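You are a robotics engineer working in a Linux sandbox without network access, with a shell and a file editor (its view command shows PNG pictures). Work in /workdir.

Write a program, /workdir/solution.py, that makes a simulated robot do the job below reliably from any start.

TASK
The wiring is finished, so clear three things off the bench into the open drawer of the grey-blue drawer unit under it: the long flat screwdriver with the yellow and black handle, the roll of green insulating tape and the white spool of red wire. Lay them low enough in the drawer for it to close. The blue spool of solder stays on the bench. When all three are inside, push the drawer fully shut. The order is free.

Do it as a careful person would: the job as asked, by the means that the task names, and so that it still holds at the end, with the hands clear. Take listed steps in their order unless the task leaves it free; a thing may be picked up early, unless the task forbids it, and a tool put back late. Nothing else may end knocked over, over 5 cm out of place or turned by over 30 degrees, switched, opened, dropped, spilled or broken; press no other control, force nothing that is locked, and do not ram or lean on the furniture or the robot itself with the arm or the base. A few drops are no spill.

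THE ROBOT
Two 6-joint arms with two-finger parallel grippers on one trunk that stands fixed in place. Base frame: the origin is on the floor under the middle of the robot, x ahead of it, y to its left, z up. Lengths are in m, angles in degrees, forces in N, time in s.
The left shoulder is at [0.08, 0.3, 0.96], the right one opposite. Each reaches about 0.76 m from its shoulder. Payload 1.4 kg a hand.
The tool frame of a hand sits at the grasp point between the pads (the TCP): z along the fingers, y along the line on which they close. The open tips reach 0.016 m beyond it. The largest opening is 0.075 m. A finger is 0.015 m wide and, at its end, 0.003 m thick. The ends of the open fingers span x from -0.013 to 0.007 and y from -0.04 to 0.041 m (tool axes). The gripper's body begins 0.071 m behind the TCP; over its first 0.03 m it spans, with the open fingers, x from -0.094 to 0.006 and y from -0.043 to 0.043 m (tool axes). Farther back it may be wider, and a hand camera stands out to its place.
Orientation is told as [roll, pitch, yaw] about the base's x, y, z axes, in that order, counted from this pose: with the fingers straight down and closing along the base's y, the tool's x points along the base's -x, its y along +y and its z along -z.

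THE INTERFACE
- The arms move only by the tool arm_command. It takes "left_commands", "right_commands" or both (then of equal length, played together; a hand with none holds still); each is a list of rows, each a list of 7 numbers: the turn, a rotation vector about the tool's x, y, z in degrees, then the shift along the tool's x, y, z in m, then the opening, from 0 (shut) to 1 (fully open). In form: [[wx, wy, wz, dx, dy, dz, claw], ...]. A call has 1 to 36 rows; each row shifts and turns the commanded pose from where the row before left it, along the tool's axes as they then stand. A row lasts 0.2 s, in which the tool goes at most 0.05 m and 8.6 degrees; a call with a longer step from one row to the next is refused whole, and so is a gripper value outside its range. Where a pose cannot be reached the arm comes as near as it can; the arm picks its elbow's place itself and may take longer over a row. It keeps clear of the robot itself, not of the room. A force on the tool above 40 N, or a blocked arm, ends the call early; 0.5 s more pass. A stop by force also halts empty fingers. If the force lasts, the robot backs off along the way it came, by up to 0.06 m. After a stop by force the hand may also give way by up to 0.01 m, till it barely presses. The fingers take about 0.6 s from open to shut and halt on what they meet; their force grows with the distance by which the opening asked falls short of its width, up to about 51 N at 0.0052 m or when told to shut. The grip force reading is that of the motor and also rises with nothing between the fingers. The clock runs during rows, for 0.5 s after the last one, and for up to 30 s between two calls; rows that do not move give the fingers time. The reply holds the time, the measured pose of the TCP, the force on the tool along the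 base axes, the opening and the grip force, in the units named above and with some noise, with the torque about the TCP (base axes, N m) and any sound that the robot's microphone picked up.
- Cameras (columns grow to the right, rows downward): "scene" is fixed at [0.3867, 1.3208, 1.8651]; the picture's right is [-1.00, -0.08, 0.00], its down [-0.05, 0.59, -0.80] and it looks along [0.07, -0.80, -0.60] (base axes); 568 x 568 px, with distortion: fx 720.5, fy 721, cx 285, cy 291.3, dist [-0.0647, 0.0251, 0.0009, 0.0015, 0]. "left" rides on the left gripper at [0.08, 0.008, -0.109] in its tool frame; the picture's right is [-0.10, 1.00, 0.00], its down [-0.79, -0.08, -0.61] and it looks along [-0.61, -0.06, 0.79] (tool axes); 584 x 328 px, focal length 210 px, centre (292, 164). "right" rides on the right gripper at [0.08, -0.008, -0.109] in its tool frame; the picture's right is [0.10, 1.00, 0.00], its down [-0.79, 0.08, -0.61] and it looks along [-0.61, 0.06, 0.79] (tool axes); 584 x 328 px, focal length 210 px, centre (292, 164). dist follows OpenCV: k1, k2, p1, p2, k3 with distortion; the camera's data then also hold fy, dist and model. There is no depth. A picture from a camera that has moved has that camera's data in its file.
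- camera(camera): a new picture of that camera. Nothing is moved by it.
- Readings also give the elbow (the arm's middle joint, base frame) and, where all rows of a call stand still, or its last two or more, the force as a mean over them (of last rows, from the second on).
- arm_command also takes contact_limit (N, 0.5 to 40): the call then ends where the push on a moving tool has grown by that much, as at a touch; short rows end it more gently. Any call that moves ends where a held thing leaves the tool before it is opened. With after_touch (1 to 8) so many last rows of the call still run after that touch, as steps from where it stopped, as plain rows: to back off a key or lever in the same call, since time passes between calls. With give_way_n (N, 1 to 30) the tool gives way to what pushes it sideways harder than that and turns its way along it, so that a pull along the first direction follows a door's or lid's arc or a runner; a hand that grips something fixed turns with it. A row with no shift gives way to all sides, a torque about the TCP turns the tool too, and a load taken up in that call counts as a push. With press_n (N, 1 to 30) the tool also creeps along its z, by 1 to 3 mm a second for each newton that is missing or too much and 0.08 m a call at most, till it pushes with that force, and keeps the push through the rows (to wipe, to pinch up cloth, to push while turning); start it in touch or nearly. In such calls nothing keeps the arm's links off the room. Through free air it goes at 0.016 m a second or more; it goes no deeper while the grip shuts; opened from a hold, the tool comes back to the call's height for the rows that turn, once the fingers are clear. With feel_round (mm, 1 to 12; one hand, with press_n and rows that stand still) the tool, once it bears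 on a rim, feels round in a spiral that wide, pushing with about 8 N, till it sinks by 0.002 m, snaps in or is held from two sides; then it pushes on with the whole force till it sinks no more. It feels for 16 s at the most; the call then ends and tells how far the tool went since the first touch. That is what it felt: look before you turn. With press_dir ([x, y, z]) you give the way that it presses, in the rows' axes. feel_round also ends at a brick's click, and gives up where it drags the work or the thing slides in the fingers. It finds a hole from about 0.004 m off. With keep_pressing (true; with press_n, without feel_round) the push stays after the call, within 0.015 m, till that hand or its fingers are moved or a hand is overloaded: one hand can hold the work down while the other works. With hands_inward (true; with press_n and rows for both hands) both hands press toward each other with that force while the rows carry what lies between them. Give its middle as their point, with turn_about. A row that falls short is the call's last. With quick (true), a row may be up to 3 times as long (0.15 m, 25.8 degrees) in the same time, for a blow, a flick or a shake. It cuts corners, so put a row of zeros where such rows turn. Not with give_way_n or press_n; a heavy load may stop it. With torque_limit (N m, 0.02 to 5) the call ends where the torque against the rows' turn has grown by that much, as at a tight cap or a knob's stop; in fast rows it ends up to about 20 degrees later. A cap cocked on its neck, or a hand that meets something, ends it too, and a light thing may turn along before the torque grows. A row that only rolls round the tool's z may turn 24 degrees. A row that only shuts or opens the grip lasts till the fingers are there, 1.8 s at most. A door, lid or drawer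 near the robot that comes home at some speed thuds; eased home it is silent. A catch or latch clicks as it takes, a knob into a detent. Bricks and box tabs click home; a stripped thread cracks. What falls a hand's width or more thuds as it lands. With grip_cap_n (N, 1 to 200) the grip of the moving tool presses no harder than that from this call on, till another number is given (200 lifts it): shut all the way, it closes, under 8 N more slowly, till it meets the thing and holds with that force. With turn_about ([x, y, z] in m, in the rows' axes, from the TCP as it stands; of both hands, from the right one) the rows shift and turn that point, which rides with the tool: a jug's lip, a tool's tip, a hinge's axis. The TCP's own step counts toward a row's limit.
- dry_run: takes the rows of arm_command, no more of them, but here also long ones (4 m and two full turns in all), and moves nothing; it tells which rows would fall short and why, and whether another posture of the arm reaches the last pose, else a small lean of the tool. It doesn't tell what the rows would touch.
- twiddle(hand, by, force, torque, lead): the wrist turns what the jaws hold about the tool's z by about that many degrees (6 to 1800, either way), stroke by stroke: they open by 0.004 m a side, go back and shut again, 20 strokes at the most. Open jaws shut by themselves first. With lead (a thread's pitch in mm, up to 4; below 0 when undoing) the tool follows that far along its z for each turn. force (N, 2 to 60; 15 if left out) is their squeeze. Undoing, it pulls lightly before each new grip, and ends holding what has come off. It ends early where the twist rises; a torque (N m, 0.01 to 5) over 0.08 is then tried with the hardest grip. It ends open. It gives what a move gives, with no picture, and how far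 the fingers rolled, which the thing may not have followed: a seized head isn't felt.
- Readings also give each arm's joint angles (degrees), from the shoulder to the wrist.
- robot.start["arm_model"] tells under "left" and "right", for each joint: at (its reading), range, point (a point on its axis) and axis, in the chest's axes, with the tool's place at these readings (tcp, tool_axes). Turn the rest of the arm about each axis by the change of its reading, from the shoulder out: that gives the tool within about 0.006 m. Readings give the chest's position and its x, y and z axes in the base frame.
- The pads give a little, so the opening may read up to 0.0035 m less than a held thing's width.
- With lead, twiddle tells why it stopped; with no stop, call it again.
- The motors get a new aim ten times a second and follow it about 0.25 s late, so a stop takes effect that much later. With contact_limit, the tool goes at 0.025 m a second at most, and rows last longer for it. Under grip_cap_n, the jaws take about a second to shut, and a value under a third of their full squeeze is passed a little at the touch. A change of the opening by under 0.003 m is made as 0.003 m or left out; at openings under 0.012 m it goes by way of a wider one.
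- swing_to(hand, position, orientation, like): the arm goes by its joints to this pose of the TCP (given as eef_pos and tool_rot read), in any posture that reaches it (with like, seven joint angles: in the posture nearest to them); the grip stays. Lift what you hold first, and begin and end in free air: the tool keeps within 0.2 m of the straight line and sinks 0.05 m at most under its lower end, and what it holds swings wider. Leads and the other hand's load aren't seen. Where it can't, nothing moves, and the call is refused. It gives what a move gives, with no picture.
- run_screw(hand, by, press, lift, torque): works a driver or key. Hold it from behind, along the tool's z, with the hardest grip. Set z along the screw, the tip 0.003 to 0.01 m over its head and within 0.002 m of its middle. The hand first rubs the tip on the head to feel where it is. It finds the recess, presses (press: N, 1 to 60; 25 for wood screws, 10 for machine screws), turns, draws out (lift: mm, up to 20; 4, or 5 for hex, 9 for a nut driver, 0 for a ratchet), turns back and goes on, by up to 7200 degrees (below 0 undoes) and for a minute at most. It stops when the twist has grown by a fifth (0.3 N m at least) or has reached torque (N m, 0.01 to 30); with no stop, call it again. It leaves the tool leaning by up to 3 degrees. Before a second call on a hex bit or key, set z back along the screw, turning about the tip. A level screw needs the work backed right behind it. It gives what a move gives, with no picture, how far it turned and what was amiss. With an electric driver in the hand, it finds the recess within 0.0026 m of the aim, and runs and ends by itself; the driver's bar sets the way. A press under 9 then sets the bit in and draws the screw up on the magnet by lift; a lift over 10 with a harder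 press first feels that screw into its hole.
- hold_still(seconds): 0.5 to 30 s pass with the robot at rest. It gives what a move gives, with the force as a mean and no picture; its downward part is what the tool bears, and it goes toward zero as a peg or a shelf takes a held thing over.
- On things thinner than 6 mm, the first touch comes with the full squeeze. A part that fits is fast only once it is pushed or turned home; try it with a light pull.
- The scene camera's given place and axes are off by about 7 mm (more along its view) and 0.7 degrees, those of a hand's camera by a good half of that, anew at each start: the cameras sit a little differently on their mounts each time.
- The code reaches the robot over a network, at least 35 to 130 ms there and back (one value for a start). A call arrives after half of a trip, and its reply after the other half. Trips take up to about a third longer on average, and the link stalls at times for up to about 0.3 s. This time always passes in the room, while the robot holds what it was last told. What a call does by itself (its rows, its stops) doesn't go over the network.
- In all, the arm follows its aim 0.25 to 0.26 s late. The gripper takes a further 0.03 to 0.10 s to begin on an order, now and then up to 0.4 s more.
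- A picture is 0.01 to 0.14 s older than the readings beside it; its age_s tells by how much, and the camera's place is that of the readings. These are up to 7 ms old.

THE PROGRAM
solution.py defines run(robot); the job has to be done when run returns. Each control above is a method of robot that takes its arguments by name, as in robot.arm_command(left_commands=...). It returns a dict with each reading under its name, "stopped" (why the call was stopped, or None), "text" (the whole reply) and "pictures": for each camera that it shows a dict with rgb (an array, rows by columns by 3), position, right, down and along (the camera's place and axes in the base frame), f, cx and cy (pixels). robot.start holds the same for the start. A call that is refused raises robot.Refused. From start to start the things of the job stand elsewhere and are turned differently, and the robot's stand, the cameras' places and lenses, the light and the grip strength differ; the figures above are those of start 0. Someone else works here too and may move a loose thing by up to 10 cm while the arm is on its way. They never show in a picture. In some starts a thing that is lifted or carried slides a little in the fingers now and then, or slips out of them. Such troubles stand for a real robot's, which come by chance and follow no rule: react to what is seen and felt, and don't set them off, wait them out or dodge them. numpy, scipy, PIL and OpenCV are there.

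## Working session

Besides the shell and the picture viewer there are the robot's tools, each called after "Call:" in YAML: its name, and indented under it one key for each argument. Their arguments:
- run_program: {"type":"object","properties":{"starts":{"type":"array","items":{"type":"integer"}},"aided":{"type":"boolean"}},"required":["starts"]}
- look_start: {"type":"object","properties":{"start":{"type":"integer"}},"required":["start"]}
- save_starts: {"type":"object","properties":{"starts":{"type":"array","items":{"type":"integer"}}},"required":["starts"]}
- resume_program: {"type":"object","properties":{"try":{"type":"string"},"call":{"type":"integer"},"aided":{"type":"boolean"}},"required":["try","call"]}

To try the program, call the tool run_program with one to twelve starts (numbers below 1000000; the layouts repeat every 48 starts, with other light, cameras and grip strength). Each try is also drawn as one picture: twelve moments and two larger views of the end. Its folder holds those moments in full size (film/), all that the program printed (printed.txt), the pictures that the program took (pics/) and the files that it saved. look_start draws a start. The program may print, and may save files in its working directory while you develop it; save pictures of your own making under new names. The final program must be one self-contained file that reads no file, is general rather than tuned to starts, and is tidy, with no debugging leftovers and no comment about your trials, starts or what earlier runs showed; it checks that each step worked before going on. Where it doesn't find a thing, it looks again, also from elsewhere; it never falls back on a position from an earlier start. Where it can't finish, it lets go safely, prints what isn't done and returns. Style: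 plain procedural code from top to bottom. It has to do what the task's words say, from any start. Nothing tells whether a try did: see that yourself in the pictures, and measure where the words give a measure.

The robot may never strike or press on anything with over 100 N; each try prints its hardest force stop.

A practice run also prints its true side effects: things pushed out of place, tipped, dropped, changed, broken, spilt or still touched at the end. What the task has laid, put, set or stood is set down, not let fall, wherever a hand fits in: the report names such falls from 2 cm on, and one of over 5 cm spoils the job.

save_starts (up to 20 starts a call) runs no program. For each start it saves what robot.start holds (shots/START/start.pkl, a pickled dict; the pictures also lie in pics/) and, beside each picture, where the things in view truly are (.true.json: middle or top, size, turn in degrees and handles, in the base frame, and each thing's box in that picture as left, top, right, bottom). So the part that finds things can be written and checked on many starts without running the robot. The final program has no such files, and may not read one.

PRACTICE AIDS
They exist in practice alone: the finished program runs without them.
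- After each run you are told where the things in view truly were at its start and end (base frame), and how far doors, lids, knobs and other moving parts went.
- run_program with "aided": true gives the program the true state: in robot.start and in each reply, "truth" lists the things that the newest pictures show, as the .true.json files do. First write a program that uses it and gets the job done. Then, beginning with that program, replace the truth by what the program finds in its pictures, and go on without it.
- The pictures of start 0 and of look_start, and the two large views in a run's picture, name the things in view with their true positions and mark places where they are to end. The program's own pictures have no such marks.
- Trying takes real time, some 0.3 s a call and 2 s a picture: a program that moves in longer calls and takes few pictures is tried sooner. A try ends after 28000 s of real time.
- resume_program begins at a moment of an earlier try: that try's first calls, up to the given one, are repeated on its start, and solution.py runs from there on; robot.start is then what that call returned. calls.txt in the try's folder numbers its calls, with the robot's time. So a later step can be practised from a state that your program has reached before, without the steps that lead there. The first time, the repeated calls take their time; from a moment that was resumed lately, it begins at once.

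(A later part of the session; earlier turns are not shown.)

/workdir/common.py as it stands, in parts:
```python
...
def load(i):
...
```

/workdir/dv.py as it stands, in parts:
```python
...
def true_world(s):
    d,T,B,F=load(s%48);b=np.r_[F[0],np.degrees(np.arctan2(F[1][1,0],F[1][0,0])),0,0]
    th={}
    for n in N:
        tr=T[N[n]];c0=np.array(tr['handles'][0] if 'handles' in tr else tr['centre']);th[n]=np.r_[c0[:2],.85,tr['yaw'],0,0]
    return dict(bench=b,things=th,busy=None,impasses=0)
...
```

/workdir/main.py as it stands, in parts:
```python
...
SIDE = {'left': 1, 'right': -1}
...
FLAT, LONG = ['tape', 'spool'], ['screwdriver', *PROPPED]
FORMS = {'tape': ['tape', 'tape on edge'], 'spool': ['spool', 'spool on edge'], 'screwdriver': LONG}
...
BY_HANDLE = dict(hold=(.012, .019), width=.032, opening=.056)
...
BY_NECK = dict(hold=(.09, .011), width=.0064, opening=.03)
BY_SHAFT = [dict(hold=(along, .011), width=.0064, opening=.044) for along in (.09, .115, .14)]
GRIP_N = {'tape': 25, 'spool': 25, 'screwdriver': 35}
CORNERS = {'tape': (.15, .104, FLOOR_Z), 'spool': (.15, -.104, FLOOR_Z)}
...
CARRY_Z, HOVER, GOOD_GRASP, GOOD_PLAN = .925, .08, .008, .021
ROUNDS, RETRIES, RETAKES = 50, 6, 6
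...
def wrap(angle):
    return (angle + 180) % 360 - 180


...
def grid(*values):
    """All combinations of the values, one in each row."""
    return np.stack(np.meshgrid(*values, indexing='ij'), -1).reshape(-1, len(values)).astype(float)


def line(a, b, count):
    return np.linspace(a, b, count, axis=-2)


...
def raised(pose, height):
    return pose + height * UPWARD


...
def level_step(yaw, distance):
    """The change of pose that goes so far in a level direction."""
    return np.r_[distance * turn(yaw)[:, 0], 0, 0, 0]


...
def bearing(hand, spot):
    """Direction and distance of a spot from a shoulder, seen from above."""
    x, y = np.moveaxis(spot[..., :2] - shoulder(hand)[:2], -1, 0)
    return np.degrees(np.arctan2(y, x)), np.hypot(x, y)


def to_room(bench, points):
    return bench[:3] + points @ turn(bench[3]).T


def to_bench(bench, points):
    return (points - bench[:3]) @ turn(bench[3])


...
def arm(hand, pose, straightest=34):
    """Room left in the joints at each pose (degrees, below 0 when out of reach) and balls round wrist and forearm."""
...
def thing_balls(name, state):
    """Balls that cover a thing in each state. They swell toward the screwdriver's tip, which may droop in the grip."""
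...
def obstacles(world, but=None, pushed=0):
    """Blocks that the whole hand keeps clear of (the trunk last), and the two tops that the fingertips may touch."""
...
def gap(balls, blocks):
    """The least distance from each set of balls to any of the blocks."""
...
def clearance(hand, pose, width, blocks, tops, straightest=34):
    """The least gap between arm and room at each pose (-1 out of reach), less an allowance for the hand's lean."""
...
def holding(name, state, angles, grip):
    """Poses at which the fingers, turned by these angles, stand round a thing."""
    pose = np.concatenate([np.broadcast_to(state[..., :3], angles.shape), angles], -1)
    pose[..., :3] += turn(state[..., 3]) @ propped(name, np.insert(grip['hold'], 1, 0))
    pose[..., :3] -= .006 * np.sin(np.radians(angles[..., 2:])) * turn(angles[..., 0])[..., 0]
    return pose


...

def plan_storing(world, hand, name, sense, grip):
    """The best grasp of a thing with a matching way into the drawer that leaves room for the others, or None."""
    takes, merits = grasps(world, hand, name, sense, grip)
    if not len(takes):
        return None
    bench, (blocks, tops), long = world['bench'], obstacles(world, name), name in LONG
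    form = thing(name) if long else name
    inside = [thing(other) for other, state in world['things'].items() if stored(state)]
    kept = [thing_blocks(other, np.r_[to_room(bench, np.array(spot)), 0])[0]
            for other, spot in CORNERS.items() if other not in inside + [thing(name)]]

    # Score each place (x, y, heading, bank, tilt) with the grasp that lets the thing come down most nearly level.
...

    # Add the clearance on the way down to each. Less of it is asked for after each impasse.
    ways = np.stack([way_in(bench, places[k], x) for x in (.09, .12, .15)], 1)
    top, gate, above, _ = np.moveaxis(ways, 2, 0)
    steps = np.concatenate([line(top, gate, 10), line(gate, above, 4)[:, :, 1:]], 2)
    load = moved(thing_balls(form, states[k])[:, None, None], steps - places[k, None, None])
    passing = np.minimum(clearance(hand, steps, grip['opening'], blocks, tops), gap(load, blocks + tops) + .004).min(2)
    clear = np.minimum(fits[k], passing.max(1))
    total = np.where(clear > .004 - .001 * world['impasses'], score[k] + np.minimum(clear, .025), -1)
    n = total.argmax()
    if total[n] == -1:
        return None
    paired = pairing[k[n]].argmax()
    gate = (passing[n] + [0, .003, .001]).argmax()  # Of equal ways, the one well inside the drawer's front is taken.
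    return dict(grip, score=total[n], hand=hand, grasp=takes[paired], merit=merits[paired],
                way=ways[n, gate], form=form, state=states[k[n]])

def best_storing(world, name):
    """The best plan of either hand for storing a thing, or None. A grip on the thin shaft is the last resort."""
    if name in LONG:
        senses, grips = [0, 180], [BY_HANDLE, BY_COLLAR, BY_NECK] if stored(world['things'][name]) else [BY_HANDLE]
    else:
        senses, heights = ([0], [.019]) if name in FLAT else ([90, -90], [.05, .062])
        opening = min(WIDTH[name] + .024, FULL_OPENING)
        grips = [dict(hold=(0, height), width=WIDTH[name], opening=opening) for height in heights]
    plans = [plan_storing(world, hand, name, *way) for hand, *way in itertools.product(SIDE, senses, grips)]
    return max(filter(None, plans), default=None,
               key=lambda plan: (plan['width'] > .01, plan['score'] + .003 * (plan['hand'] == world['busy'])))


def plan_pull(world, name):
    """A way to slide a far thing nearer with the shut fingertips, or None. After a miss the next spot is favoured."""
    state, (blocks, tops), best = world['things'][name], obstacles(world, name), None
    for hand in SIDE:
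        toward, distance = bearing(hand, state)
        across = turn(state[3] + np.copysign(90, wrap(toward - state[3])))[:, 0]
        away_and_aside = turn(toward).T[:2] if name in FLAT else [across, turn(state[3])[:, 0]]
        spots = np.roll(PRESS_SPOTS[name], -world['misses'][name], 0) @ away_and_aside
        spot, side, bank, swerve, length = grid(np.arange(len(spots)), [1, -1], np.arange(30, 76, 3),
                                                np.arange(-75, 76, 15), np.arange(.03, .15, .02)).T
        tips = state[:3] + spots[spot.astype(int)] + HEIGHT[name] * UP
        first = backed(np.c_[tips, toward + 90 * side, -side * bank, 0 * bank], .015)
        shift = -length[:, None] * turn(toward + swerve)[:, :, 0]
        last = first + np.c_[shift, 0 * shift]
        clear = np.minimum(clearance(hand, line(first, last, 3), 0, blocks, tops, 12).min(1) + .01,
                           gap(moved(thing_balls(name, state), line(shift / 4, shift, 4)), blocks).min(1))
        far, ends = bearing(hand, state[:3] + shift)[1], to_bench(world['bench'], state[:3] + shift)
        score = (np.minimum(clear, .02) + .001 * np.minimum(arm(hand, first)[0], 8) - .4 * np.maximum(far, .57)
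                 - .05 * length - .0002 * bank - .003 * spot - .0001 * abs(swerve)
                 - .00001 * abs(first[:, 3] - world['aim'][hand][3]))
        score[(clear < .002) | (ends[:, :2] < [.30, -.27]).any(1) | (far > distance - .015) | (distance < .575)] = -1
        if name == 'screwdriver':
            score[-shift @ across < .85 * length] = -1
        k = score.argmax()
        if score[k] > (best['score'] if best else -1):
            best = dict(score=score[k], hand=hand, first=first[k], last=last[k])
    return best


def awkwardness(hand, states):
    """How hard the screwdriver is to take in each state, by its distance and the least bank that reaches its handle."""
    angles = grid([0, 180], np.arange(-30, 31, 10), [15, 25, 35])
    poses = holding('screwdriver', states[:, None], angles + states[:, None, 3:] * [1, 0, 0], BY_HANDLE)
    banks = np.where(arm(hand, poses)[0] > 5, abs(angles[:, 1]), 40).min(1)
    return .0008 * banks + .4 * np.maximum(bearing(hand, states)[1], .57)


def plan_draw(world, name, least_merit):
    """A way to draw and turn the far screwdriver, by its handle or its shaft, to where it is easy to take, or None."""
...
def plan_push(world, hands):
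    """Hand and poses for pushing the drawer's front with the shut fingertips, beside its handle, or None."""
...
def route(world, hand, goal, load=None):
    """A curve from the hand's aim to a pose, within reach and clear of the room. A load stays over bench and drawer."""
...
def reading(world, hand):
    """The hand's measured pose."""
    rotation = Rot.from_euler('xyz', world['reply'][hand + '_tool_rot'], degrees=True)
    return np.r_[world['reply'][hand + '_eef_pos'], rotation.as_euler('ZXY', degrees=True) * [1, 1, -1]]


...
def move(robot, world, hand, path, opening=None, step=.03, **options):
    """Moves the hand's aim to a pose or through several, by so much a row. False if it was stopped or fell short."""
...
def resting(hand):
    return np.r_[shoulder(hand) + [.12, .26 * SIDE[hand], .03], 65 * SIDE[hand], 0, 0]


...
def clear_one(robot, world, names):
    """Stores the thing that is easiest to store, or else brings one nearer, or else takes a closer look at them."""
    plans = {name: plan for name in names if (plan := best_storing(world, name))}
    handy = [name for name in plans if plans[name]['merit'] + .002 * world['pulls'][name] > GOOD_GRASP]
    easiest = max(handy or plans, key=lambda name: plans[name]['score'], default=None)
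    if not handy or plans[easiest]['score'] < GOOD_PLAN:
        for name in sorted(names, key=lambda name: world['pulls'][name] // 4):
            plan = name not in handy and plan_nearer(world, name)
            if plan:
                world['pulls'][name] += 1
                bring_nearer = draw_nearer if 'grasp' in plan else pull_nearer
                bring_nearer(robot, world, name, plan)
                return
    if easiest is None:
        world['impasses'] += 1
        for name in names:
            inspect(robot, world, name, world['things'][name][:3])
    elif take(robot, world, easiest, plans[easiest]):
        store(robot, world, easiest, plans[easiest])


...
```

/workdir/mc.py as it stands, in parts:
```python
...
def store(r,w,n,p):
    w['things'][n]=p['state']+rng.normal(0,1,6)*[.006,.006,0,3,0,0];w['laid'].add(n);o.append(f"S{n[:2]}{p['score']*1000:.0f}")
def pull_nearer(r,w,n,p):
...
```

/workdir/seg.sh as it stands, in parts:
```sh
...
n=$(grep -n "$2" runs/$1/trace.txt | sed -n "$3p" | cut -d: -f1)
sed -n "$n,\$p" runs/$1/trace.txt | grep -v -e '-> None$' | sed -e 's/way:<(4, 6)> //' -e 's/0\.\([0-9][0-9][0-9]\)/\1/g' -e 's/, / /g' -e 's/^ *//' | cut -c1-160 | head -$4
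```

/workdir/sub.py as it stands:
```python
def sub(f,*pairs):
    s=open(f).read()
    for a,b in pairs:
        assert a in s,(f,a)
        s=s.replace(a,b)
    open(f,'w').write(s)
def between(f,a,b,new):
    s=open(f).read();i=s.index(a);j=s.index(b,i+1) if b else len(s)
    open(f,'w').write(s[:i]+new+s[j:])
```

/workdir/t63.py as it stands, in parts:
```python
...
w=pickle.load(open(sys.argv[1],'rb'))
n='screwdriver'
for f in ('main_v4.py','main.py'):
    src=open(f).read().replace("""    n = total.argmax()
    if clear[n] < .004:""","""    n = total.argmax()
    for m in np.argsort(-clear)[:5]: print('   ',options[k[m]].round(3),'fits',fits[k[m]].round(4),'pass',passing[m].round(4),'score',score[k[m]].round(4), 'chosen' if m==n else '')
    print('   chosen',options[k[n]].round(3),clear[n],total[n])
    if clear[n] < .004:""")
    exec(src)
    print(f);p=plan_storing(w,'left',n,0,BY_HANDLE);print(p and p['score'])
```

Call:
resume_program:
  try: "042_start414"
  call: 124
  aided: true

```text
start 414: the program ran to its end; ended at 216 s after 24 calls; force stops 0; side effects: flat screwdriver on the floor; picture: runs/043_start414/film.png
truly, at the start (base frame, m): flat screwdriver middle [0.662, -0.088, 0.865], turned -142.0 degrees; second drawer inside top [0.598, -0.12, 0.503], turned -90.0 degrees; insulating tape middle [0.75, 0.289, 0.859], turned 82.0 degrees; spool of red wire middle [0.814, -0.251, 0.864], turned -119.0 degrees; second drawer middle [0.541, -0.12, 0.511], slid to 0.25 (shut 0.0, open 0.395)
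truly, at the end (base frame, m): flat screwdriver middle [0.599, 0.013, 0.008], turned 70.0 degrees; second drawer inside top [0.598, -0.12, 0.503], turned -90.0 degrees; insulating tape middle [0.484, -0.033, 0.512], turned 6.0 degrees; spool of red wire middle [0.505, -0.238, 0.517], turned -24.0 degrees; second drawer middle [0.541, -0.12, 0.511], slid to 0.2501 (shut 0.0, open 0.395); spool of solder middle [0.93, -0.11, 0.864], turned -90.0 degrees; brass tip cleaner middle [0.875, -0.01, 0.859], turned -90.0 degrees; tip cleaner tray middle [0.875, -0.01, 0.854], turned -90.0 degrees; hot glue gun middle [0.998, -0.264, 0.865], turned 171.0 degrees; top drawer middle [0.791, -0.12, 0.616], slid to 0.0 (shut 0.0, open 0.395); glue gun trigger middle [0.99, -0.267, 0.865], turned to -0.0 degrees (shut 0.0, open 24.0)
truly, parts that move: second drawer slides from 0 (shut) to 395 (open) mm: 250 at the start, 250 to 250.1 on the way, 250.1 at the end; top drawer slides from 0 (shut) to 395 (open) mm: 0 at the start, 0 to 0 on the way, 0 at the end; third drawer slides from 0 (shut) to 395 (open) mm: 0 at the start, 0 to 0 on the way, 0 at the end; bottom drawer slides from 0 (shut) to 395 (open) mm: 0 at the start, 0 to 0 on the way, 0 at the end; glue gun trigger turns from 0 (shut) to 24 (open) degrees: -0 at the start, -0 to -0 on the way, -0 at the end; amplifier gain knob turns from 0 (shut) to 270 (open) degrees: 0 at the start, 0 to 0 on the way, 0 at the end
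None [ 0.182 -0.56   0.99 ] ([0.6, -0.242, 0.857], -109.0, 173)
None [ 0.231 -0.52   0.984] ([0.6, -0.242, 0.857], -109.0, 173)
None [ 0.281 -0.48   0.98 ] ([0.6, -0.242, 0.857], -109.0, 173)
None [ 0.33  -0.44   0.978] ([0.6, -0.242, 0.857], -109.0, 173)
None [ 0.377 -0.4    0.971] ([0.6, -0.242, 0.857], -109.0, 173)
None [ 0.428 -0.358  0.968] ([0.6, -0.242, 0.857], -109.0, 173)
None [ 0.478 -0.319  0.967] ([0.6, -0.242, 0.857], -109.0, 173)
None [ 0.528 -0.278  0.963] ([0.6, -0.242, 0.857], -109.0, 173)
None [ 0.58  -0.238  0.958] ([0.566, -0.067, 0.875], 120.0, 95)
None [ 0.58  -0.238  0.958] ([0.593, 0.015, 0.012], 64.0, 174)
None [ 0.58  -0.238  0.958] ([0.599, 0.013, 0.008], 70.0, 157)
None [ 0.58  -0.238  0.958] ([0.599, 0.013, 0.008], 70.0, 157)
```

```bash
cd /workdir && cp main.py solution.py && cat >> solution.py <<'E'


def run(robot):
    world = dict(reply=robot.hold_still(seconds=.5), busy=None, claw=dict.fromkeys(SIDE, 0), things={'screwdriver':np.array([.613,-.187,.85,-109,0,0])})
    world['bench']=np.array([.335,-.14,0,1,0,0]);world['aim']={h:resting(h) for h in SIDE}
    def show(c='right'):
        r=robot.camera(camera=c)
        t=[x for x in r['truth'] if 'screwdriver' in x['name']]
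        print(world['reply']['time_s'],reading(world,'right')[:3].round(3),np.round(world['reply']['right_force']).tolist(),t and (t[0]['centre'],t[0]['yaw'],t[0]['tilt']))
        return t and t[0]['centre']
    P=route(world,'right',np.array([.579,-.234,.956,71,-15,30]))
    move(robot,world,'right',P[:14],.056);c=show()
    for p in line(P[13],P[15],22)[1:]:
        move(robot,world,'right',p,.056)
        if show()!=c: break
    for _ in range(8): show('scene')
E
```

```text
(no output)
```

Call:
resume_program:
  try: "042_start414"
  call: 124
  aided: true

```text
start 414: the program ran to its end; ended at 208 s after 13 calls; force stops 0; side effects: flat screwdriver on the floor; picture: runs/044_start414/film.png
truly, at the start (base frame, m): flat screwdriver middle [0.662, -0.088, 0.865], turned -142.0 degrees; second drawer inside top [0.598, -0.12, 0.503], turned -90.0 degrees; insulating tape middle [0.75, 0.289, 0.859], turned 82.0 degrees; spool of red wire middle [0.814, -0.251, 0.864], turned -119.0 degrees; second drawer middle [0.541, -0.12, 0.511], slid to 0.25 (shut 0.0, open 0.395)
truly, at the end (base frame, m): flat screwdriver middle [0.591, 0.017, 0.014], turned 58.0 degrees; second drawer inside top [0.598, -0.12, 0.503], turned -90.0 degrees; insulating tape middle [0.484, -0.033, 0.512], turned 6.0 degrees; spool of red wire middle [0.505, -0.238, 0.517], turned -24.0 degrees; second drawer middle [0.541, -0.12, 0.511], slid to 0.2501 (shut 0.0, open 0.395); spool of solder middle [0.93, -0.11, 0.864], turned -90.0 degrees; brass tip cleaner middle [0.875, -0.01, 0.859], turned -90.0 degrees; tip cleaner tray middle [0.875, -0.01, 0.854], turned -90.0 degrees
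truly, parts that move: second drawer slides from 0 (shut) to 395 (open) mm: 250 at the start, 250 to 250.1 on the way, 250.1 at the end
206.1 [ 0.529 -0.276  0.962] [-7.0, 0.0, -2.0] ([0.6, -0.219, 0.865], -120.0, 148)
206.9 [ 0.532 -0.276  0.961] [-7.0, -0.0, -3.0] ([0.446, 0.081, 0.576], 23.0, 102)
206.9 [ 0.532 -0.276  0.961] [-7.0, -0.0, -3.0] ([0.432, 0.094, 0.439], 178.0, 61)
206.9 [ 0.532 -0.276  0.961] [-7.0, -0.0, -3.0] ([0.46, 0.112, 0.231], -151.0, 84)
206.9 [ 0.532 -0.276  0.961] [-7.0, -0.0, -3.0] ([0.512, 0.116, 0.037], 12.0, 12)
206.9 [ 0.532 -0.276  0.961] [-7.0, -0.0, -3.0] ([0.514, 0.08, 0.064], 32.0, 59)
206.9 [ 0.532 -0.276  0.961] [-7.0, -0.0, -3.0] ([0.542, 0.058, 0.041], 35.0, 133)
206.9 [ 0.532 -0.276  0.961] [-7.0, -0.0, -3.0] ([0.559, 0.047, 0.029], 47.0, 54)
206.9 [ 0.532 -0.276  0.961] [-7.0, -0.0, -3.0] ([0.573, 0.033, 0.027], 48.0, 35)
206.9 [ 0.532 -0.276  0.961] [-7.0, -0.0, -3.0] ([0.588, 0.021, 0.018], 54.0, 120)
```

```bash
cd /workdir && grep -n -E "^(draw_nearer|pull_nearer|inspect|take|best_storing scr)|see screwdriver|-> (False|True)" runs/042_start405/trace.txt | sed -n '/draw_nearer/,$p' | sed -e 's/way:<(4, 6)> //' -e 's/0\.\([0-9][0-9][0-9]\)/\1/g' -e 's/, / /g' -e 's/  */ /g' -e 's/width.*score/sc/' -e 's/screwdriver//' | grep -v "take" | cut -c1-170 | head -110
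```

```text
119:draw_nearer  {hold:(012,019) sc:-208 hand:left grasp:[609 074 869 -76 15 40] last:[646 244 869 -16 15 40] state:[638 246 850 344 0 0]}
127: see  ([605 058 855 284 -1 -0],639) err [4 -9 5] -3
128: -> False
130:best_storing  -> {hold:(012,019) sc:-005 hand:right grasp:[609 043 869 104 -35 35] merit:-019 form:screwdriver state:[468 -054 503 -60 0 0]} (1.9s)
133:draw_nearer  {hold:(012,019) sc:-210 hand:left grasp:[607 050 869 -76 15 40] last:[646 244 869 -16 15 40] state:[638 246 850 344 0 0]}
137: see  ([605 058 856 285 -1 1],654) err [4 -9 6] -2
140: see  ([602 061 856 285 -1 0],692) err [1 -6 6] -2
143: see  ([601 063 855 284 -1 -0],776) err [0 -4 5] -3
146: see  ([601 063 855 284 -1 -0],797) err [0 -4 5] -3
148: -> True
153: see  ([637 234 855 342 -0 0],599) err [6 -4 5] -0 tilt22
155:best_storing  -> None (0.6s)
159:inspect  [637 234 0.85]
162: see  ([643 237 852 -20 1 -1],656) err [12 -1 2] -2 tilt22
163: see  ([643 237 852 -20 1 -1],656) err [12 -1 2] -2 tilt22
165:best_storing  -> None (0.7s)
168:draw_nearer  {hold:(012,019) sc:-196 hand:left grasp:[650 234 869 -20 5 40] last:[646 246 869 -0 5 40] state:[638 246 850 -0 0 0]}
172: see  ([634 237 857 -19 -0 -0],649) err [3 -1 7] -1 tilt22
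175: see  ([629 237 856 -19 -0 -0],708) err [-2 -1 6] -1 tilt22
178: see  ([628 237 855 -19 0 -0],716) err [-3 -1 5] -1 tilt22
180: -> True
185: see  ([640 245 855 358 -1 0],569) err [5 -5 5] -1 tilt22
187:best_storing  -> None (0.7s)
190:draw_nearer  {hold:(012,019) sc:-194 hand:left grasp:[648 245 869 -2 0 40] last:[646 246 869 -2 0 40] state:[638 246 850 358 0 0]}
194: see  ([637 248 856 358 -0 0],620) err [2 -2 6] -1 tilt22
198: see  ([633 250 856 358 -0 -0],682) err [-2 0 6] -1 tilt22
201: see  ([632 250 854 358 0 0],702) err [-3 0 4] -1 tilt22
203: -> True
208: see  ([638 246 856 358 0 0],583) err [4 -2 6] -1 tilt22
210:best_storing  -> None (0.7s)
213:pull_nearer  {score:-219 hand:left first:[645 228 894 85 -30 0] last:[630 317 894 85 -30 0]}
216: see  ([638 249 851 -2 -0 2],603) err [4 1 1] -1 tilt22
221: see  ([635 248 852 -1 -0 1],588) err [1 0 2] -0 tilt22
230: see  ([637 340 851 325 -1 1],709) err [6 4 1] -1
232:best_storing  -> None (0.7s)
235:draw_nearer  {hold:(012,019) sc:-198 hand:left grasp:[644 335 869 -35 15 35] last:[646 284 869 -15 15 35] state:[638 286 850 345 0 0]}
239: see  ([637 337 856 324 -2 -0],592) err [6 1 6] -2
242: see  ([631 338 856 324 -1 -1],678) err [0 2 6] -2
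245: see  ([629 338 855 324 -1 -1],695) err [-2 2 5] -2
247: -> True
252: see  ([643 286 854 -20 -1 -0],610) err [9 -4 4] -2
254:best_storing  -> None (0.7s)
257:draw_nearer  {hold:(012,019) sc:-195 hand:left grasp:[651 283 869 -20 5 40] last:[646 286 869 -0 5 40] state:[638 286 850 -0 0 0]}
261: see  ([636 291 858 -21 -1 -0],621) err [2 1 8] -3
265: see  ([632 292 856 -21 -0 -1],720) err [-2 2 6] -3
268: see  ([630 290 855 -21 -0 -0],709) err [-4 0 5] -3
270: -> True
275: see  ([643 285 856 -5 -1 0],494) err [5 -2 6] -2
277:best_storing  -> None (0.6s)
280:draw_nearer  {hold:(012,019) sc:-194 hand:left grasp:[652 284 869 -5 0 40] last:[646 285 869 -5 0 40] state:[638 286 850 -5 0 0]}
284: see  ([640 287 856 -5 -0 0],583) err [2 0 6] -2
289: see  ([636 289 856 355 0 -0],677) err [-2 2 6] -2
292: see  ([634 287 855 355 0 0],676) err [-4 0 5] -2
294: -> True
299: see  ([647 286 854 354 -0 1],524) err [7 0 4] -2
301:best_storing  -> None (0.6s)
304:draw_nearer  {hold:(012,019) sc:-194 hand:left grasp:[655 285 869 -6 0 40] last:[646 285 869 -6 0 40] state:[638 286 850 354 0 0]}
308: see  ([643 287 856 353 -0 0],600) err [3 1 6] -3
312: see  ([636 288 856 353 -0 -0],700) err [-4 2 6] -3
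315: see  ([635 288 855 353 -0 0],685) err [-5 2 5] -3
317: -> True
322: see  ([644 287 854 352 -0 0],528) err [7 1 4] -2
324:best_storing  -> None (0.6s)
327:draw_nearer  {hold:(012,019) sc:-194 hand:left grasp:[652 286 869 -8 0 40] last:[646 285 869 -8 0 40] state:[638 286 850 352 0 0]}
331: see  ([639 287 855 352 -0 -0],626) err [2 1 5] -2
334: see  ([634 288 856 352 -0 -0],718) err [-3 2 6] -2
337: see  ([633 288 855 352 -0 0],722) err [-4 2 5] -2
339: -> True
344: see  ([642 288 855 -11 -0 1],611) err [6 0 5] -1
346:best_storing  -> None (0.8s)
349:draw_nearer  {hold:(012,019) sc:-194 hand:left grasp:[650 287 869 -11 0 40] last:[646 285 869 -11 0 40] state:[638 286 850 -11 0 0]}
353: see  ([639 289 856 -12 -0 -0],586) err [3 1 6] -2
356: see  ([633 290 856 -12 0 -0],727) err [-3 2 6] -2
359: see  ([632 288 854 -13 -0 0],802) err [-4 0 4] -3
362: see  ([633 288 855 -12 0 0],769) err [-3 0 5] -2
364: -> True
369: see  ([641 284 855 -15 -0 0],605) err [6 1 5] -1 tilt22
371:best_storing  -> None (0.7s)
374:draw_nearer  {hold:(012,019) sc:-194 hand:left grasp:[649 282 869 -15 0 40] last:[646 284 869 -15 0 40] state:[638 286 850 -15 0 0]}
378: see  ([639 284 857 -15 -0 -0],636) err [4 1 7] -1 tilt22
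381: see  ([633 285 856 345 0 -1],742) err [-2 2 6] -1 tilt22
384: see  ([633 282 854 345 0 -0],654) err [-2 -1 4] -1 tilt22
386: -> True
391: see  ([643 287 855 -19 -0 0],593) err [7 0 5] -1 tilt22
393:best_storing  -> None (0.7s)
396:draw_nearer  {hold:(012,019) sc:-194 hand:left grasp:[651 284 869 -19 5 40] last:[646 283 869 -19 5 40] state:[638 286 850 -19 0 0]}
400: see  ([639 285 856 -19 -0 0],609) err [3 -2 6] -1 tilt22
404: see  ([634 287 856 -19 -0 -1],689) err [-2 0 6] -1 tilt22
407: see  ([633 287 854 -19 -0 -0],716) err [-3 0 4] -1 tilt22
409: -> True
414: see  ([643 286 855 -19 -0 0],580) err [8 1 5] -1 tilt22
416:best_storing  -> None (0.7s)
419:draw_nearer  {hold:(012,019) sc:-195 hand:left grasp:[651 283 869 -19 5 40] last:[646 286 869 1 5 40] state:[638 286 850 1 0 0]}
423: see  ([640 285 856 -19 -1 0],598) err [5 0 6] -1 tilt22
426: see  ([633 286 856 -19 0 -1],690) err [-2 1 6] -1 tilt22
429: see  ([633 286 855 -19 -0 -0],692) err [-2 1 5] -1 tilt22
431: -> True
436: see  ([646 283 855 359 -0 0],590) err [6 -3 5] -1 tilt22
438:best_storing  -> None (0.7s)
441:draw_nearer  {hold:(012,019) sc:-194 hand:left grasp:[654 283 869 -1 0 40] last:[646 286 869 -1 0 40] state:[638 286 850 359 0 0]}
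445: see  ([644 285 856 359 -1 0],582) err [4 -1 6] -1 tilt22
449: see  ([638 287 856 359 -0 -0],653) err [-2 1 6] -1 tilt22
452: see  ([637 288 854 359 0 0],634) err [-3 2 4] -1 tilt22
454: -> True
459: see  ([645 283 855 359 -0 1],576) err [6 -3 5] -1 tilt22
461:best_storing  -> None (0.7s)
464:draw_nearer  {hold:(012,019) sc:-194 hand:left grasp:[653 283 869 -1 0 40] last:[646 286 869 -1 0 40] state:[638 286 850 359 0 0]}
468: see  ([643 283 855 359 -0 0],592) err [4 -3 5] -1 tilt22
472: see  ([637 286 856 359 -0 -0],660) err [-2 0 6] -1 tilt22
475: see  ([636 288 855 359 -0 0],643) err [-3 2 5] -1 tilt22
```

```bash
cd /workdir && cat > t64.py <<'E'
from dv import *
import sys
exec(open(sys.argv[1]).read())
seen=set()
def grasps(world,hand,name,sense,grip):
    t=np.zeros((len(TL),6));t[:,5]=TL;return t,np.zeros(len(TL))
for s in range(48):
    w=true_world(s);key=tuple(w['bench'][[0,1,3]].round(3).tolist())
    if key in seen: continue
    seen.add(key);out=[]
    for full in (0,1):
        w['things']={'screwdriver':w['things']['screwdriver']}
        if full:
            for n in FLAT: w['things'][n]=np.r_[to_room(w['bench'],np.array(CORNERS[n])),0,0,0]
        for h in SIDE:
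            for sense in (0,180):
                o=[]
                for TL in ([25],[40]):
                    p=plan_storing(w,h,'screwdriver',sense,BY_HANDLE);o.append(f"{p['score']*1000:3.0f}" if p else '  -')
                out.append(h[0]+str(sense)[0]+'/'.join(o))
        out.append('|')
    print(f'{str(key):24}',' '.join(out),flush=True)
E
OMP_NUM_THREADS=1 python t64.py main.py | sort > m0.txt & OMP_NUM_THREADS=1 python t64.py main_v4.py | sort > m1.txt; wait; cat m0.txt; echo; cat m1.txt
```

```text
(0.225, -0.02, 0.0)      l0 13/ 13 l1 13/ 11 r0 13/ 13 r1 13/ 11 | l0 13/  5 l1 13/ 10 r0 13/  5 r1 13/ 10 |
(0.225, -0.07, 0.0)      l0 13/ 13 l1 13/ 13 r0 13/ 13 r1 13/ 11 | l0 13/  5 l1 13/ 13 r0 13/  5 r1 13/ 10 |
(0.225, -0.12, 0.0)      l0 13/ 13 l1 12/ 13 r0 13/ 13 r1 13/ 11 | l0 13/  5 l1 12/ 13 r0 13/  5 r1 13/ 10 |
(0.275, -0.02, 0.0)      l0 13/ 13 l1 13/ 11 r0 13/ 13 r1 13/ 11 | l0 13/  5 l1 13/ 10 r0 13/  5 r1 13/ 10 |
(0.275, -0.07, 0.0)      l0 13/ 13 l1 12/ 10 r0 13/ 13 r1 13/ 11 | l0 13/  5 l1 12/ 10 r0 13/  5 r1 13/ 10 |
(0.275, -0.12, 0.0)      l0 10/ 13 l1 12/  6 r0 13/ 13 r1 13/ 11 | l0  8/  4 l1 12/  6 r0 13/  5 r1 13/ 10 |
(0.275, 0.03, 0.0)       l0 13/ 13 l1 13/ 11 r0 13/ 13 r1 13/ 10 | l0 13/  5 l1 13/ 10 r0 13/  5 r1 13/ 10 |
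(0.279, 0.11, 45.0)      l0 11/  6 l1 14/ 11 r0  -/  - r1  -/  - | l0 11/  6 l1 14/  9 r0  -/  - r1  -/  - |
(0.279, 0.18, 45.0)      l0 11/  6 l1 14/  9 r0  -/  - r1  -/  - | l0 11/  6 l1 14/  9 r0  -/  - r1  -/  - |
(0.286, 0.18, -45.0)     l0 11/  6 l1 11/ 11 r0 11/  6 r1 14/ 11 | l0 11/  6 l1 11/  1 r0 11/  6 r1 14/ 10 |
(0.315, 0.145, 45.0)     l0 11/  6 l1 14/ 11 r0  -/  - r1  -/  - | l0 11/  6 l1 14/  9 r0  -/  - r1  -/  - |
(0.325, -0.02, 0.0)      l0 13/ 13 l1 12/ 11 r0 13/ 13 r1 13/ 11 | l0 13/  5 l1 12/ 10 r0 13/  5 r1 13/ 10 |
(0.325, -0.07, 0.0)      l0 10/ 13 l1 12/ 11 r0 13/ 13 r1 13/ 11 | l0  8/  4 l1 12/  2 r0 13/  5 r1 13/ 10 |
(0.325, -0.12, 0.0)      l0 10/ 13 l1  -/  - r0 13/ 13 r1 13/ 11 | l0  -/  - l1  -/  - r0 13/  5 r1 13/  8 |

(0.225, -0.02, 0.0)      l0 13/ 13 l1 13/ 13 r0 13/ 13 r1 13/ 13 | l0 13/  5 l1 13/ 13 r0 13/  5 r1 13/ 13 |
(0.225, -0.07, 0.0)      l0 13/ 13 l1 13/ 13 r0 13/ 13 r1 13/ 11 | l0 13/  5 l1 13/ 13 r0 13/  5 r1 13/ 10 |
(0.225, -0.12, 0.0)      l0 13/ 13 l1 12/ 13 r0 13/ 13 r1 13/ 11 | l0 13/  5 l1 12/ 13 r0 13/  5 r1 13/ 10 |
(0.275, -0.02, 0.0)      l0 13/ 13 l1 13/ 13 r0 13/ 13 r1 13/ 12 | l0 13/  5 l1 13/ 13 r0 13/  5 r1 13/ 12 |
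(0.275, -0.07, 0.0)      l0 13/ 13 l1 12/ 10 r0 13/ 13 r1 13/ 11 | l0 13/  5 l1 12/ 10 r0 13/  5 r1 13/ 10 |
(0.275, -0.12, 0.0)      l0 10/ 13 l1 12/  6 r0 13/ 13 r1 13/ 11 | l0  8/  4 l1 12/  6 r0 13/  5 r1 13/ 10 |
(0.275, 0.03, 0.0)       l0 13/ 13 l1 13/ 11 r0 13/ 13 r1 13/ 13 | l0 13/  5 l1 13/ 11 r0 13/  5 r1 13/ 13 |
(0.279, 0.11, 45.0)      l0 11/  6 l1 14/ 11 r0  -/  - r1  -/  - | l0 11/  6 l1 14/ 10 r0  -/  - r1  -/  - |
(0.279, 0.18, 45.0)      l0 11/  6 l1 14/  9 r0  -/  - r1  -/  - | l0 11/  6 l1 14/  9 r0  -/  - r1  -/  - |
(0.286, 0.18, -45.0)     l0 11/  6 l1 11/ 11 r0 11/  6 r1 14/ 11 | l0 11/  6 l1 11/  - r0 11/  6 r1 14/ 10 |
(0.315, 0.145, 45.0)     l0 11/  6 l1 14/ 11 r0  -/  - r1  -/  - | l0 11/  6 l1 14/ 10 r0  -/  - r1  -/  - |
(0.325, -0.02, 0.0)      l0 13/ 13 l1 12/ 11 r0 13/ 13 r1 13/ 11 | l0 13/  5 l1 12/ 10 r0 13/  5 r1 13/ 10 |
(0.325, -0.07, 0.0)      l0 10/ 13 l1 12/ 11 r0 13/ 13 r1 13/ 11 | l0  8/  4 l1 12/  2 r0 13/  5 r1 13/ 10 |
(0.325, -0.12, 0.0)      l0 10/ 13 l1  -/  - r0 13/ 13 r1 13/ 11 | l0  -/  - l1  -/  - r0 13/  5 r1 13/ 10 |
```

```bash
cd /workdir && cat > t65.py <<'E'
from dv import *
import re
def arr(s): return np.array(s.split(),float)
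for run in sorted(glob.glob('runs/0[234]*')):
    try: T=open(run+'/trace.txt').read().split('\n');L=pickle.load(open(run+'/log.pkl','rb'))
    except Exception: continue
    s=int(run.split('start')[1]);b=true_world(s)['bench']
    for i,l in enumerate(T):
        m=re.match(r'draw_nearer screwdriver \{hold:\(([\d.]+),.*grasp:\[(.*?)\] last:\[(.*?)\] state:\[(.*?)\]',l)
        if not m or float(m[1])<.05: continue
        j=next((k for k in range(i+1,len(T)) if T[k][:1] not in ' '),len(T))
        seg=T[i:j]
        if not any('-> True' in x for x in seg): continue
        pics=[int(x.split('picture ')[1].split()[0]) for x in seg if 'picture' in x]
        tr=[next((x for x in L[p][2]['truth'] if 'screwdriver' in x['name']),None) for p in pics]
        if not tr[-1] or not tr[-2]: continue
        g,la,st=arr(m[2]),arr(m[3]),arr(m[4]);d=(la-g)[:2];dirn=np.degrees(np.arctan2(d[1],d[0]));th=wrap(tr[-2]['yaw']-dirn)
        trail=dirn+2*np.degrees(np.arctan(np.tan(np.radians(th/2))*np.exp(-np.linalg.norm(d)/(float(m[1])+.01))))
        h=to_bench(b,np.array(tr[-1]['handles'][0]))
        print(run[5:],m[1],f"tilt{g[5]:.0f} len {np.linalg.norm(d):.2f} from {tr[-2]['yaw']:.0f} plan {wrap(tr[-2]['yaw']+la[3]-g[3]):.0f} trail {wrap(trail):.0f} got {tr[-1]['yaw']:.0f} roll {tr[-1]['tilt']} planX {to_bench(b,st[:3])[0]:.3f} gotX {h[0]:.3f} gripX {to_bench(b,g[:3])[0]:.3f}>{to_bench(b,la[:3])[0]:.3f}")
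E
python t65.py
```

```text
042_start393 0.140 tilt35 len 0.15 from -105 plan -125 trail -142 got -122 roll 0 planX 0.362 gotX 0.353 gripX 0.434>0.285
042_start400 0.140 tilt40 len 0.23 from 119 plan 119 trail 113 got 114 roll 0 planX 0.334 gotX 0.325 gripX 0.350>0.265
042_start412 0.115 tilt35 len 0.12 from -131 plan -131 trail -140 got -125 roll 22 planX 0.339 gotX 0.319 gripX 0.361>0.263
042_start414 0.140 tilt35 len 0.20 from -142 plan -122 trail -108 got -109 roll 173 planX 0.355 gotX 0.294 gripX 0.285>0.269
042_start425 0.140 tilt45 len 0.29 from -159 plan -119 trail -111 got -122 roll 22 planX 0.337 gotX 0.335 gripX 0.320>0.263
```

```bash
cd /workdir && cp main.py main_v5a.py && python - <<'E'
from sub import *
sub('main.py',
('''def plan_storing(world, hand, name, sense, grip):
    """The best grasp of a thing with a matching way into the drawer that leaves room for the others, or None."""
    takes, merits = grasps(world, hand, name, sense, grip)
''','''def plan_storing(world, hand, name, sense, grip, takes, merits):
    """The best of these grasps with a matching way into the drawer that leaves room for the other things, or None."""
'''),
('''    plans = [plan_storing(world, hand, name, *way) for hand, *way in itertools.product(SIDE, senses, grips)]
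''','''    plans = [plan_storing(world, *way, *grasps(world, *way)) for way in itertools.product(SIDE, [name], senses, grips)]
'''),
('''def awkwardness(hand, states):
    """How hard the screwdriver is to take in each state, by its distance and the least bank that reaches its handle."""
    angles = grid([0, 180], np.arange(-30, 31, 10), [15, 25, 35])
    poses = holding('screwdriver', states[:, None], angles + states[:, None, 3:] * [1, 0, 0], BY_HANDLE)
    banks = np.where(arm(hand, poses)[0] > 5, abs(angles[:, 1]), 40).min(1)
    return .0008 * banks + .4 * np.maximum(bearing(hand, states)[1], .57)
''','''def awkwardness(world, name, states):
    """How hard the screwdriver is to store from each state: by distance, bank of the grasp and room in the drawer."""
    costs = []
    for hand, sense in itertools.product(SIDE, (0, 180)):
        plan = plan_storing(world, hand, name, sense, BY_HANDLE, np.array([[0, 0, 0, 0, 0, 35]]), np.zeros(1))
        angles = grid([sense], np.arange(-30, 31, 5), [15, 25, 35, 40])
        poses = holding(name, states[:, None], angles + states[:, None, 3:] * [1, 0, 0], BY_HANDLE)
        banks = np.where(arm(hand, poses)[0] > 5, abs(angles[:, 1]), 40).min(1)
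        costs.append(.0008 * banks + .4 * np.maximum(bearing(hand, states)[1], .57) - (plan['score'] if plan else -.1))
    return np.min(costs, 0)
'''),
('''    for hand in SIDE:
        gain = awkwardness(hand, state[None]) - awkwardness(hand, ends)
        k = np.flatnonzero((body > .005) & (gain > .008) & (length < .25))
        for sense, grip in itertools.product((0, 180), [BY_HANDLE] + BY_SHAFT):
            takes, merits = grasps(world, hand, name, sense, grip)
            if not len(k) or not len(takes) or merits.max() < least_merit:
                continue
            grasp = takes[merits.argmax()]
            lasts = holding(name, ends[k], grasp[3:] + np.outer(turned[k], [1, 0, 0]), grip)
            clear = clearance(hand, raised(line(grasp, lasts, 6), .01), grip['opening'], blocks, tops).min(1) + .01
            score = (merits.max() + np.minimum(np.minimum(clear, body[k]), .02) - awkwardness(hand, ends[k])
                     - .04 * length[k] - .00005 * abs(turned[k]) - .05 * grip['hold'][0])
            score[clear < .005] = -1
            n = score.argmax()
            if score[n] > (best['score'] if best else -1):
                best = dict(grip, score=score[n], hand=hand, grasp=grasp, last=lasts[n], state=ends[k[n]])
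    return best
''','''    now, then = np.split(awkwardness(world, name, np.vstack([state, ends])), [1])
    k = np.flatnonzero((body > .005) & (now - then > .008) & (length < .25))
    for hand, sense, grip in itertools.product(SIDE, (0, 180), [BY_HANDLE] + BY_SHAFT):
        takes, merits = grasps(world, hand, name, sense, grip)
        if not len(k) or not len(takes) or merits.max() < least_merit:
            continue
        grasp = takes[merits.argmax()]
        lasts = holding(name, ends[k], grasp[3:] + np.outer(turned[k], [1, 0, 0]), grip)
        clear = clearance(hand, raised(line(grasp, lasts, 6), .01), grip['opening'], blocks, tops).min(1) + .01
        score = (merits.max() + np.minimum(np.minimum(clear, body[k]), .02) - then[k]
                 - .04 * length[k] - .00005 * abs(turned[k]) - .05 * grip['hold'][0])
        score[(clear < .005) | (to_bench(bench, lasts[:, :3])[:, 0] < .275)] = -1
        n = score.argmax()
        if score[n] > (best['score'] if best else -1):
            best = dict(grip, score=score[n], hand=hand, grasp=grasp, last=lasts[n], state=ends[k[n]])
    return best
'''),
("for along in (.09, .115, .14)","for along in (.09, .11, .13)"))
E
cat > mc3.py <<'E'
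# whole-job planning with mocked actions; same seeds for every version. usage: file first last [layouts]
import sys
exec(open("dv.py").read().replace("main.py",sys.argv[1]))
def disturb(w,n):
    if nudge.get(n):
        nudge[n]-=1
        if nudge[n]: return
        r=np.random.default_rng(seed+77)
        for _ in range(50):
            a=r.uniform(0,360);st=w['things'][n]+level_step(a,r.uniform(.04,.10))+[0,0,0,r.uniform(-20,20),0,0]
            B=thing_balls(n,st);c=to_bench(w['bench'],st[:3])
            if gap(B,obstacles(w,n)[0])>.005 and c[0]>.285 and c[1]>-.29 and min(bearing(h,st)[1] for h in SIDE)<.77: w['things'][n]=st;o.append('moved');return True
def take(r,w,n,p):
    w['busy']=p['hand'];return not disturb(w,n)
def store(r,w,n,p):
    w['things'][n]=p['state']+rng.normal(0,1,6)*[.008,.008,0,3,0,0];w['laid'].add(n);o.append(f"S{n[:2]}{p['score']*1000:.0f}"+(f"{p['hand'][0]}b{abs(p['grasp'][4]):.0f}" if n=='screwdriver' else ''))
    R[n]=(p['score'],p['score']-p['merit'],abs(p['grasp'][4]))
def pull_nearer(r,w,n,p):
    w['busy']=p['hand']
    if disturb(w,n): return
    x=p['last']-p['first']
    if n=='screwdriver': x=x*min(.5,.04/np.linalg.norm(x))
    w['things'][n]=w['things'][n]+x*rng.uniform(.8,1)+rng.normal(0,1,6)*[.005,.005,0,4,0,0];o.append('P'+n[:2])
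def draw_nearer(r,w,n,p):
    if take(r,w,n,p): w['things'][n]=p['state']+rng.normal(0,1,6)*[.005,.005,0,4,0,0];o.append('Wh' if p['width']>.02 else 'Ws')
def inspect(r,w,n,s): o.append('I');return n
HARD=[21,32,41,44,30,16,23,28,4,1,6,42,15]
lay=HARD if len(sys.argv)<5 else range(48)
ALL=[]
for seed in range(int(sys.argv[2]),int(sys.argv[3])):
    s=lay[seed%len(lay)];rng=np.random.default_rng(seed);R={};o=[]
    w=true_world(s);w.update(aim={h:resting(h) for h in SIDE},laid=set(),impasses=0,pulls=Counter(),misses=Counter())
    w['bench']=w['bench']+rng.normal(0,1,6)*[.008,.008,0,1,0,0]
    for n in FORMS: w['things'][n]=w['things'][n]+rng.normal(0,1,6)*[.006,.006,0,2,0,0]
    nudge={list(FORMS)[rng.integers(3)]:1+(rng.random()<.25)}
    for _ in range(30):
        names=[n for n in w['things'] if n not in w['laid']]
        if not names or w['impasses']>=RETRIES: break
        clear_one(None,w,names)
    ok=not names and plan_push(w,SIDE)
    print(seed,s,'ok' if ok else 'STUCK',' '.join(o),flush=True);ALL.append((ok,o,R))
    if not ok: pickle.dump(w,open(f'stuck_{sys.argv[1][:-3]}_{seed}.pkl','wb'))
print('SUM',len(ALL),'stuck',sum(not a[0] for a in ALL),'impasse',sum('I' in a[1] for a in ALL),Counter(x for a in ALL for x in a[1] if x[0] in 'PW'))
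for n in FORMS:
    a=np.array([x[2][n] for x in ALL if n in x[2]]);print('SUM',n,'score',np.percentile(a[:,0]*1000,[0,5,25,50]).round(),'laying',np.percentile(a[:,1]*1000,[0,5,25,50]).round(),'bank>20',(a[:,2]>20).sum())
E
python - <<'E'
from sub import *
import shutil
shutil.copy('main.py','main_first.py')
sub('main_first.py',('''    plans = {name: plan for name in names if (plan := best_storing(world, name))}
''','''    n='screwdriver'
    if n in names and world['pulls'][n]<4:
        plan=best_storing(world,n)
        if plan and plan['merit'] + .002 * world['pulls'][n] > GOOD_GRASP and plan['score']>GOOD_PLAN-.003:
            if take(robot, world, n, plan): store(robot, world, n, plan)
            return
        if not (plan and plan['merit'] + .002 * world['pulls'][n] > GOOD_GRASP):
            plan=plan_draw(world,n,-.008) or plan_pull(world,n)
            if plan:
                world['pulls'][n] += 1
                (draw_nearer if 'grasp' in plan else pull_nearer)(robot, world, n, plan)
                return
    plans = {name: plan for name in names if (plan := best_storing(world, name))}
'''))
E
export OMP_NUM_THREADS=1
(python mc3.py main.py 0 52 > a_new.txt; python mc3.py main_first.py 0 26 > a_first0.txt) 2>&1 & (python mc3.py main_v5a.py 0 52 > a_old.txt; python mc3.py main_first.py 26 52 > a_first1.txt) 2>&1; wait; grep -h SUM a_old.txt a_new.txt a_first?.txt
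```

```text
Still running in the background as job /tmp/bash_jobs.1000/4fc2e6e588d3 (pid 12138).
```

```bash
cd /workdir && cat /tmp/bash_jobs.1000/4fc2e6e588d3/stdout /tmp/bash_jobs.1000/4fc2e6e588d3/stderr; cat a_first0.txt a_first1.txt | grep -v SUM > a_first.txt; paste -d'|' <(grep -v SUM a_old.txt | cut -c1-70) <(grep -v SUM a_new.txt | cut -d' ' -f3- | cut -c1-60) <(cut -d' ' -f3- a_first.txt| cut -c1-60) | sed 's/moved/m/g; s/ok //g' | awk -F'|' '{split($1,a," "); if (a[2]==21||a[2]==32||a[2]==30||a[2]==23||a[2]==16||a[2]==44|| /STUCK| I /) print}'
```

```text
SUM 52 stuck 0 impasse 0 Counter({'Pta': 27, 'Ws': 16, 'Psc': 15, 'Psp': 14, 'Wh': 10})
SUM tape score [20. 25. 33. 35.] laying [ 5. 12. 15. 17.] bank>20 0
SUM spool score [20. 24. 30. 33.] laying [ 3. 11. 14. 14.] bank>20 0
SUM screwdriver score [ 5. 14. 20. 25.] laying [-5.  1.  7. 11.] bank>20 2
SUM 52 stuck 0 impasse 0 Counter({'Pta': 27, 'Psc': 17, 'Ws': 15, 'Psp': 14, 'Wh': 11})
SUM tape score [20. 25. 33. 35.] laying [ 5. 12. 15. 17.] bank>20 0
SUM spool score [20. 24. 30. 33.] laying [ 3. 11. 14. 14.] bank>20 0
SUM screwdriver score [ 5. 15. 20. 25.] laying [-5.  3.  7. 11.] bank>20 1
SUM 26 stuck 0 impasse 0 Counter({'Pta': 13, 'Ws': 8, 'Psc': 7, 'Psp': 6, 'Wh': 2})
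SUM tape score [20. 24. 29. 33.] laying [ 7.  9. 12. 14.] bank>20 0
SUM spool score [21. 22. 28. 32.] laying [ 4.  6.  8. 13.] bank>20 0
SUM screwdriver score [ 9. 21. 26. 28.] laying [ 5. 10. 12. 13.] bank>20 0
SUM 26 stuck 0 impasse 0 Counter({'Pta': 14, 'Ws': 13, 'Psc': 11, 'Psp': 8, 'Wh': 1})
SUM tape score [22. 26. 28. 33.] laying [ 3.  9. 10. 14.] bank>20 0
SUM spool score [11. 21. 26. 31.] laying [ 2.  3. 10. 13.] bank>20 0
SUM screwdriver score [15. 21. 25. 29.] laying [10. 11. 13. 13.] bank>20 1
0 21 m Sta34 Ssp33 Ssc20lb15|m Sta34 Ssp33 Ssc20lb15|Ssc28lb15 m Ssp33 Sta33
1 32 Pta Sta33 Psp Ssp35 m Psc Psc Psc Wh Ssc23rb15|Pta Sta33 Psp Ssp35 m Psc Psc Psc Wh Ssc23rb15|m Psc Psc Psc Pta Sta32 Psp Ssp33 Wh Ssc23rb15
3 44 Ssp30 m Pta Sta34 Ssc18rb15|Ssp30 m Pta Sta34 Ssc18rb15|Ssc26rb15 Ssp24 m Pta Sta34
4 30 Pta Sta38 m Psp Ssp31 Ws Ssc26rb15|Pta Sta38 m Psp Ssp31 Ws Ssc27rb15|Ws Ssc28rb10 Pta Sta38 m Psp Ssp25
5 16 m Ssp35 Pta Sta38 Ws Ssc25lb15|m Ssp35 Pta Sta38 Ws Ssc29rb15|Ws Ssc30rb15 m Ssp28 Pta Sta33
6 23 m Sta37 Ssp32 Wh Ssc15lb15|m Sta37 Ssp32 Wh Ssc19lb15|Psc Ssc26lb15 Ssp32 m Sta32
13 21 Sta36 m Ssp34 Ws Ssc14rb25|Sta36 m Ssp34 Ws Ssc21rb20|Ssc26lb15 Sta35 m Ssp34
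14 32 Pta Sta31 Psp m Ssp29 Psc Psc Wh Ssc21rb20|Pta Sta31 Psp m Ssp29 Psc Psc Wh Ssc25rb15|Psc Pta Sta33 Psp m Ssp35 Wh Ssc25rb15
16 44 Ssp29 Ssc22rb15 m Pta Sta20|Ssp29 Ssc22rb15 m Pta Sta20|Ssc28rb15 Ssp24 m Pta Sta20
17 30 m Pta Sta32 Psp Ssp29 Ws Ssc21rb15|m Pta Sta32 Psp Ssp29 Ws Ssc21rb15|Ws Ssc27rb15 m Pta Sta25 Psp Ssp30
18 16 Ssp39 Pta m Sta40 Ws Ssc22lb15|Ssp39 Pta m Sta40 Psc Wh Ssc29rb15|Psc Ws Ssc31rb15 Ssp33 Pta m Sta30
19 23 Sta35 m Ssp33 Wh Ssc31lb10|Sta35 m Ssp33 Wh Ssc31lb10|Psc Ssc27lb15 m Ssp33 Sta28
26 21 Sta38 Ssp30 Ssc19lb15|Sta38 Ssp30 Ssc19lb15|Ssc30lb15 Sta34 Ssp26
27 32 m Pta Sta26 Psp Ssp34 Psc Psc Wh Ssc24rb15|m Pta Sta26 Psp Ssp34 Psc Psc Wh Ssc25rb15|Psc Psc m Pta Sta28 Psp Ssp35 Ws Ssc25rb15
29 44 m Ssc26rb15 Pta Sta33 Psp Ssp32|m Ssc26rb15 Pta Sta33 Psp Ssp32|Ssc26rb15 m Pta Sta33 Psp Ssp32
30 30 Pta m Sta36 Psp Ssp25 Ws Ssc17rb15|Pta m Sta36 Psp Ssp25 Ws Ssc17rb15|Ws Ssc24rb15 Pta m Sta27 Psp Ssp26
31 16 m Ssp37 Pta Sta36 Psc Wh Ssc27rb10|m Ssp37 Pta Sta36 Psc Wh Ssc26rb10|Psc Ws Ssc29rb15 m Ssp25 Pta Sta36
32 23 Sta34 m Ssp38 Wh Ssc23lb5|Sta34 m Ssp38 Wh Ssc22lb15|Wh Ssc30lb10 m Ssp37 Sta27
39 21 Sta36 Ssp32 m Ssc19lb15|Sta36 Ssp32 m Ssc19lb15|m Ssc28lb15 Sta35 Ssp32
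40 32 Pta Sta33 Psp Ssp35 m Psc Psc Psc Psc Ssc14rb25|Pta Sta33 Psp Ssp35 m Psc Psc Psc Psc Ssc14rb25|m Psc Psc Psc Pta Sta35 Psp Ssp35 Psc Ssc15rb25
42 44 Ssp29 Pta Sta35 Ssc16rb15|Ssp29 Pta Sta35 Ssc16rb15|Ssc25rb15 Ssp24 Pta Sta33
43 30 Pta Sta35 Psp Ssp27 Ws m Ssc19rb15|Pta Sta35 Psp Ssp27 Ws m Ssc19rb15|Ws m Ws Ssc28rb10 Pta Sta29 Psp Ssp27
44 16 Ssp38 Pta Sta38 m Ssc16rb20|Ssp38 Pta Sta38 m Ssc16rb20|m Ssc20rb20 Ssp31 Pta Sta35
45 23 Sta36 Ssp32 Wh m Ssc20lb15|Sta36 Ssp32 Wh m Ssc19lb15|Psc m Ws Ssc30rb10 Sta36 Ssp32
```

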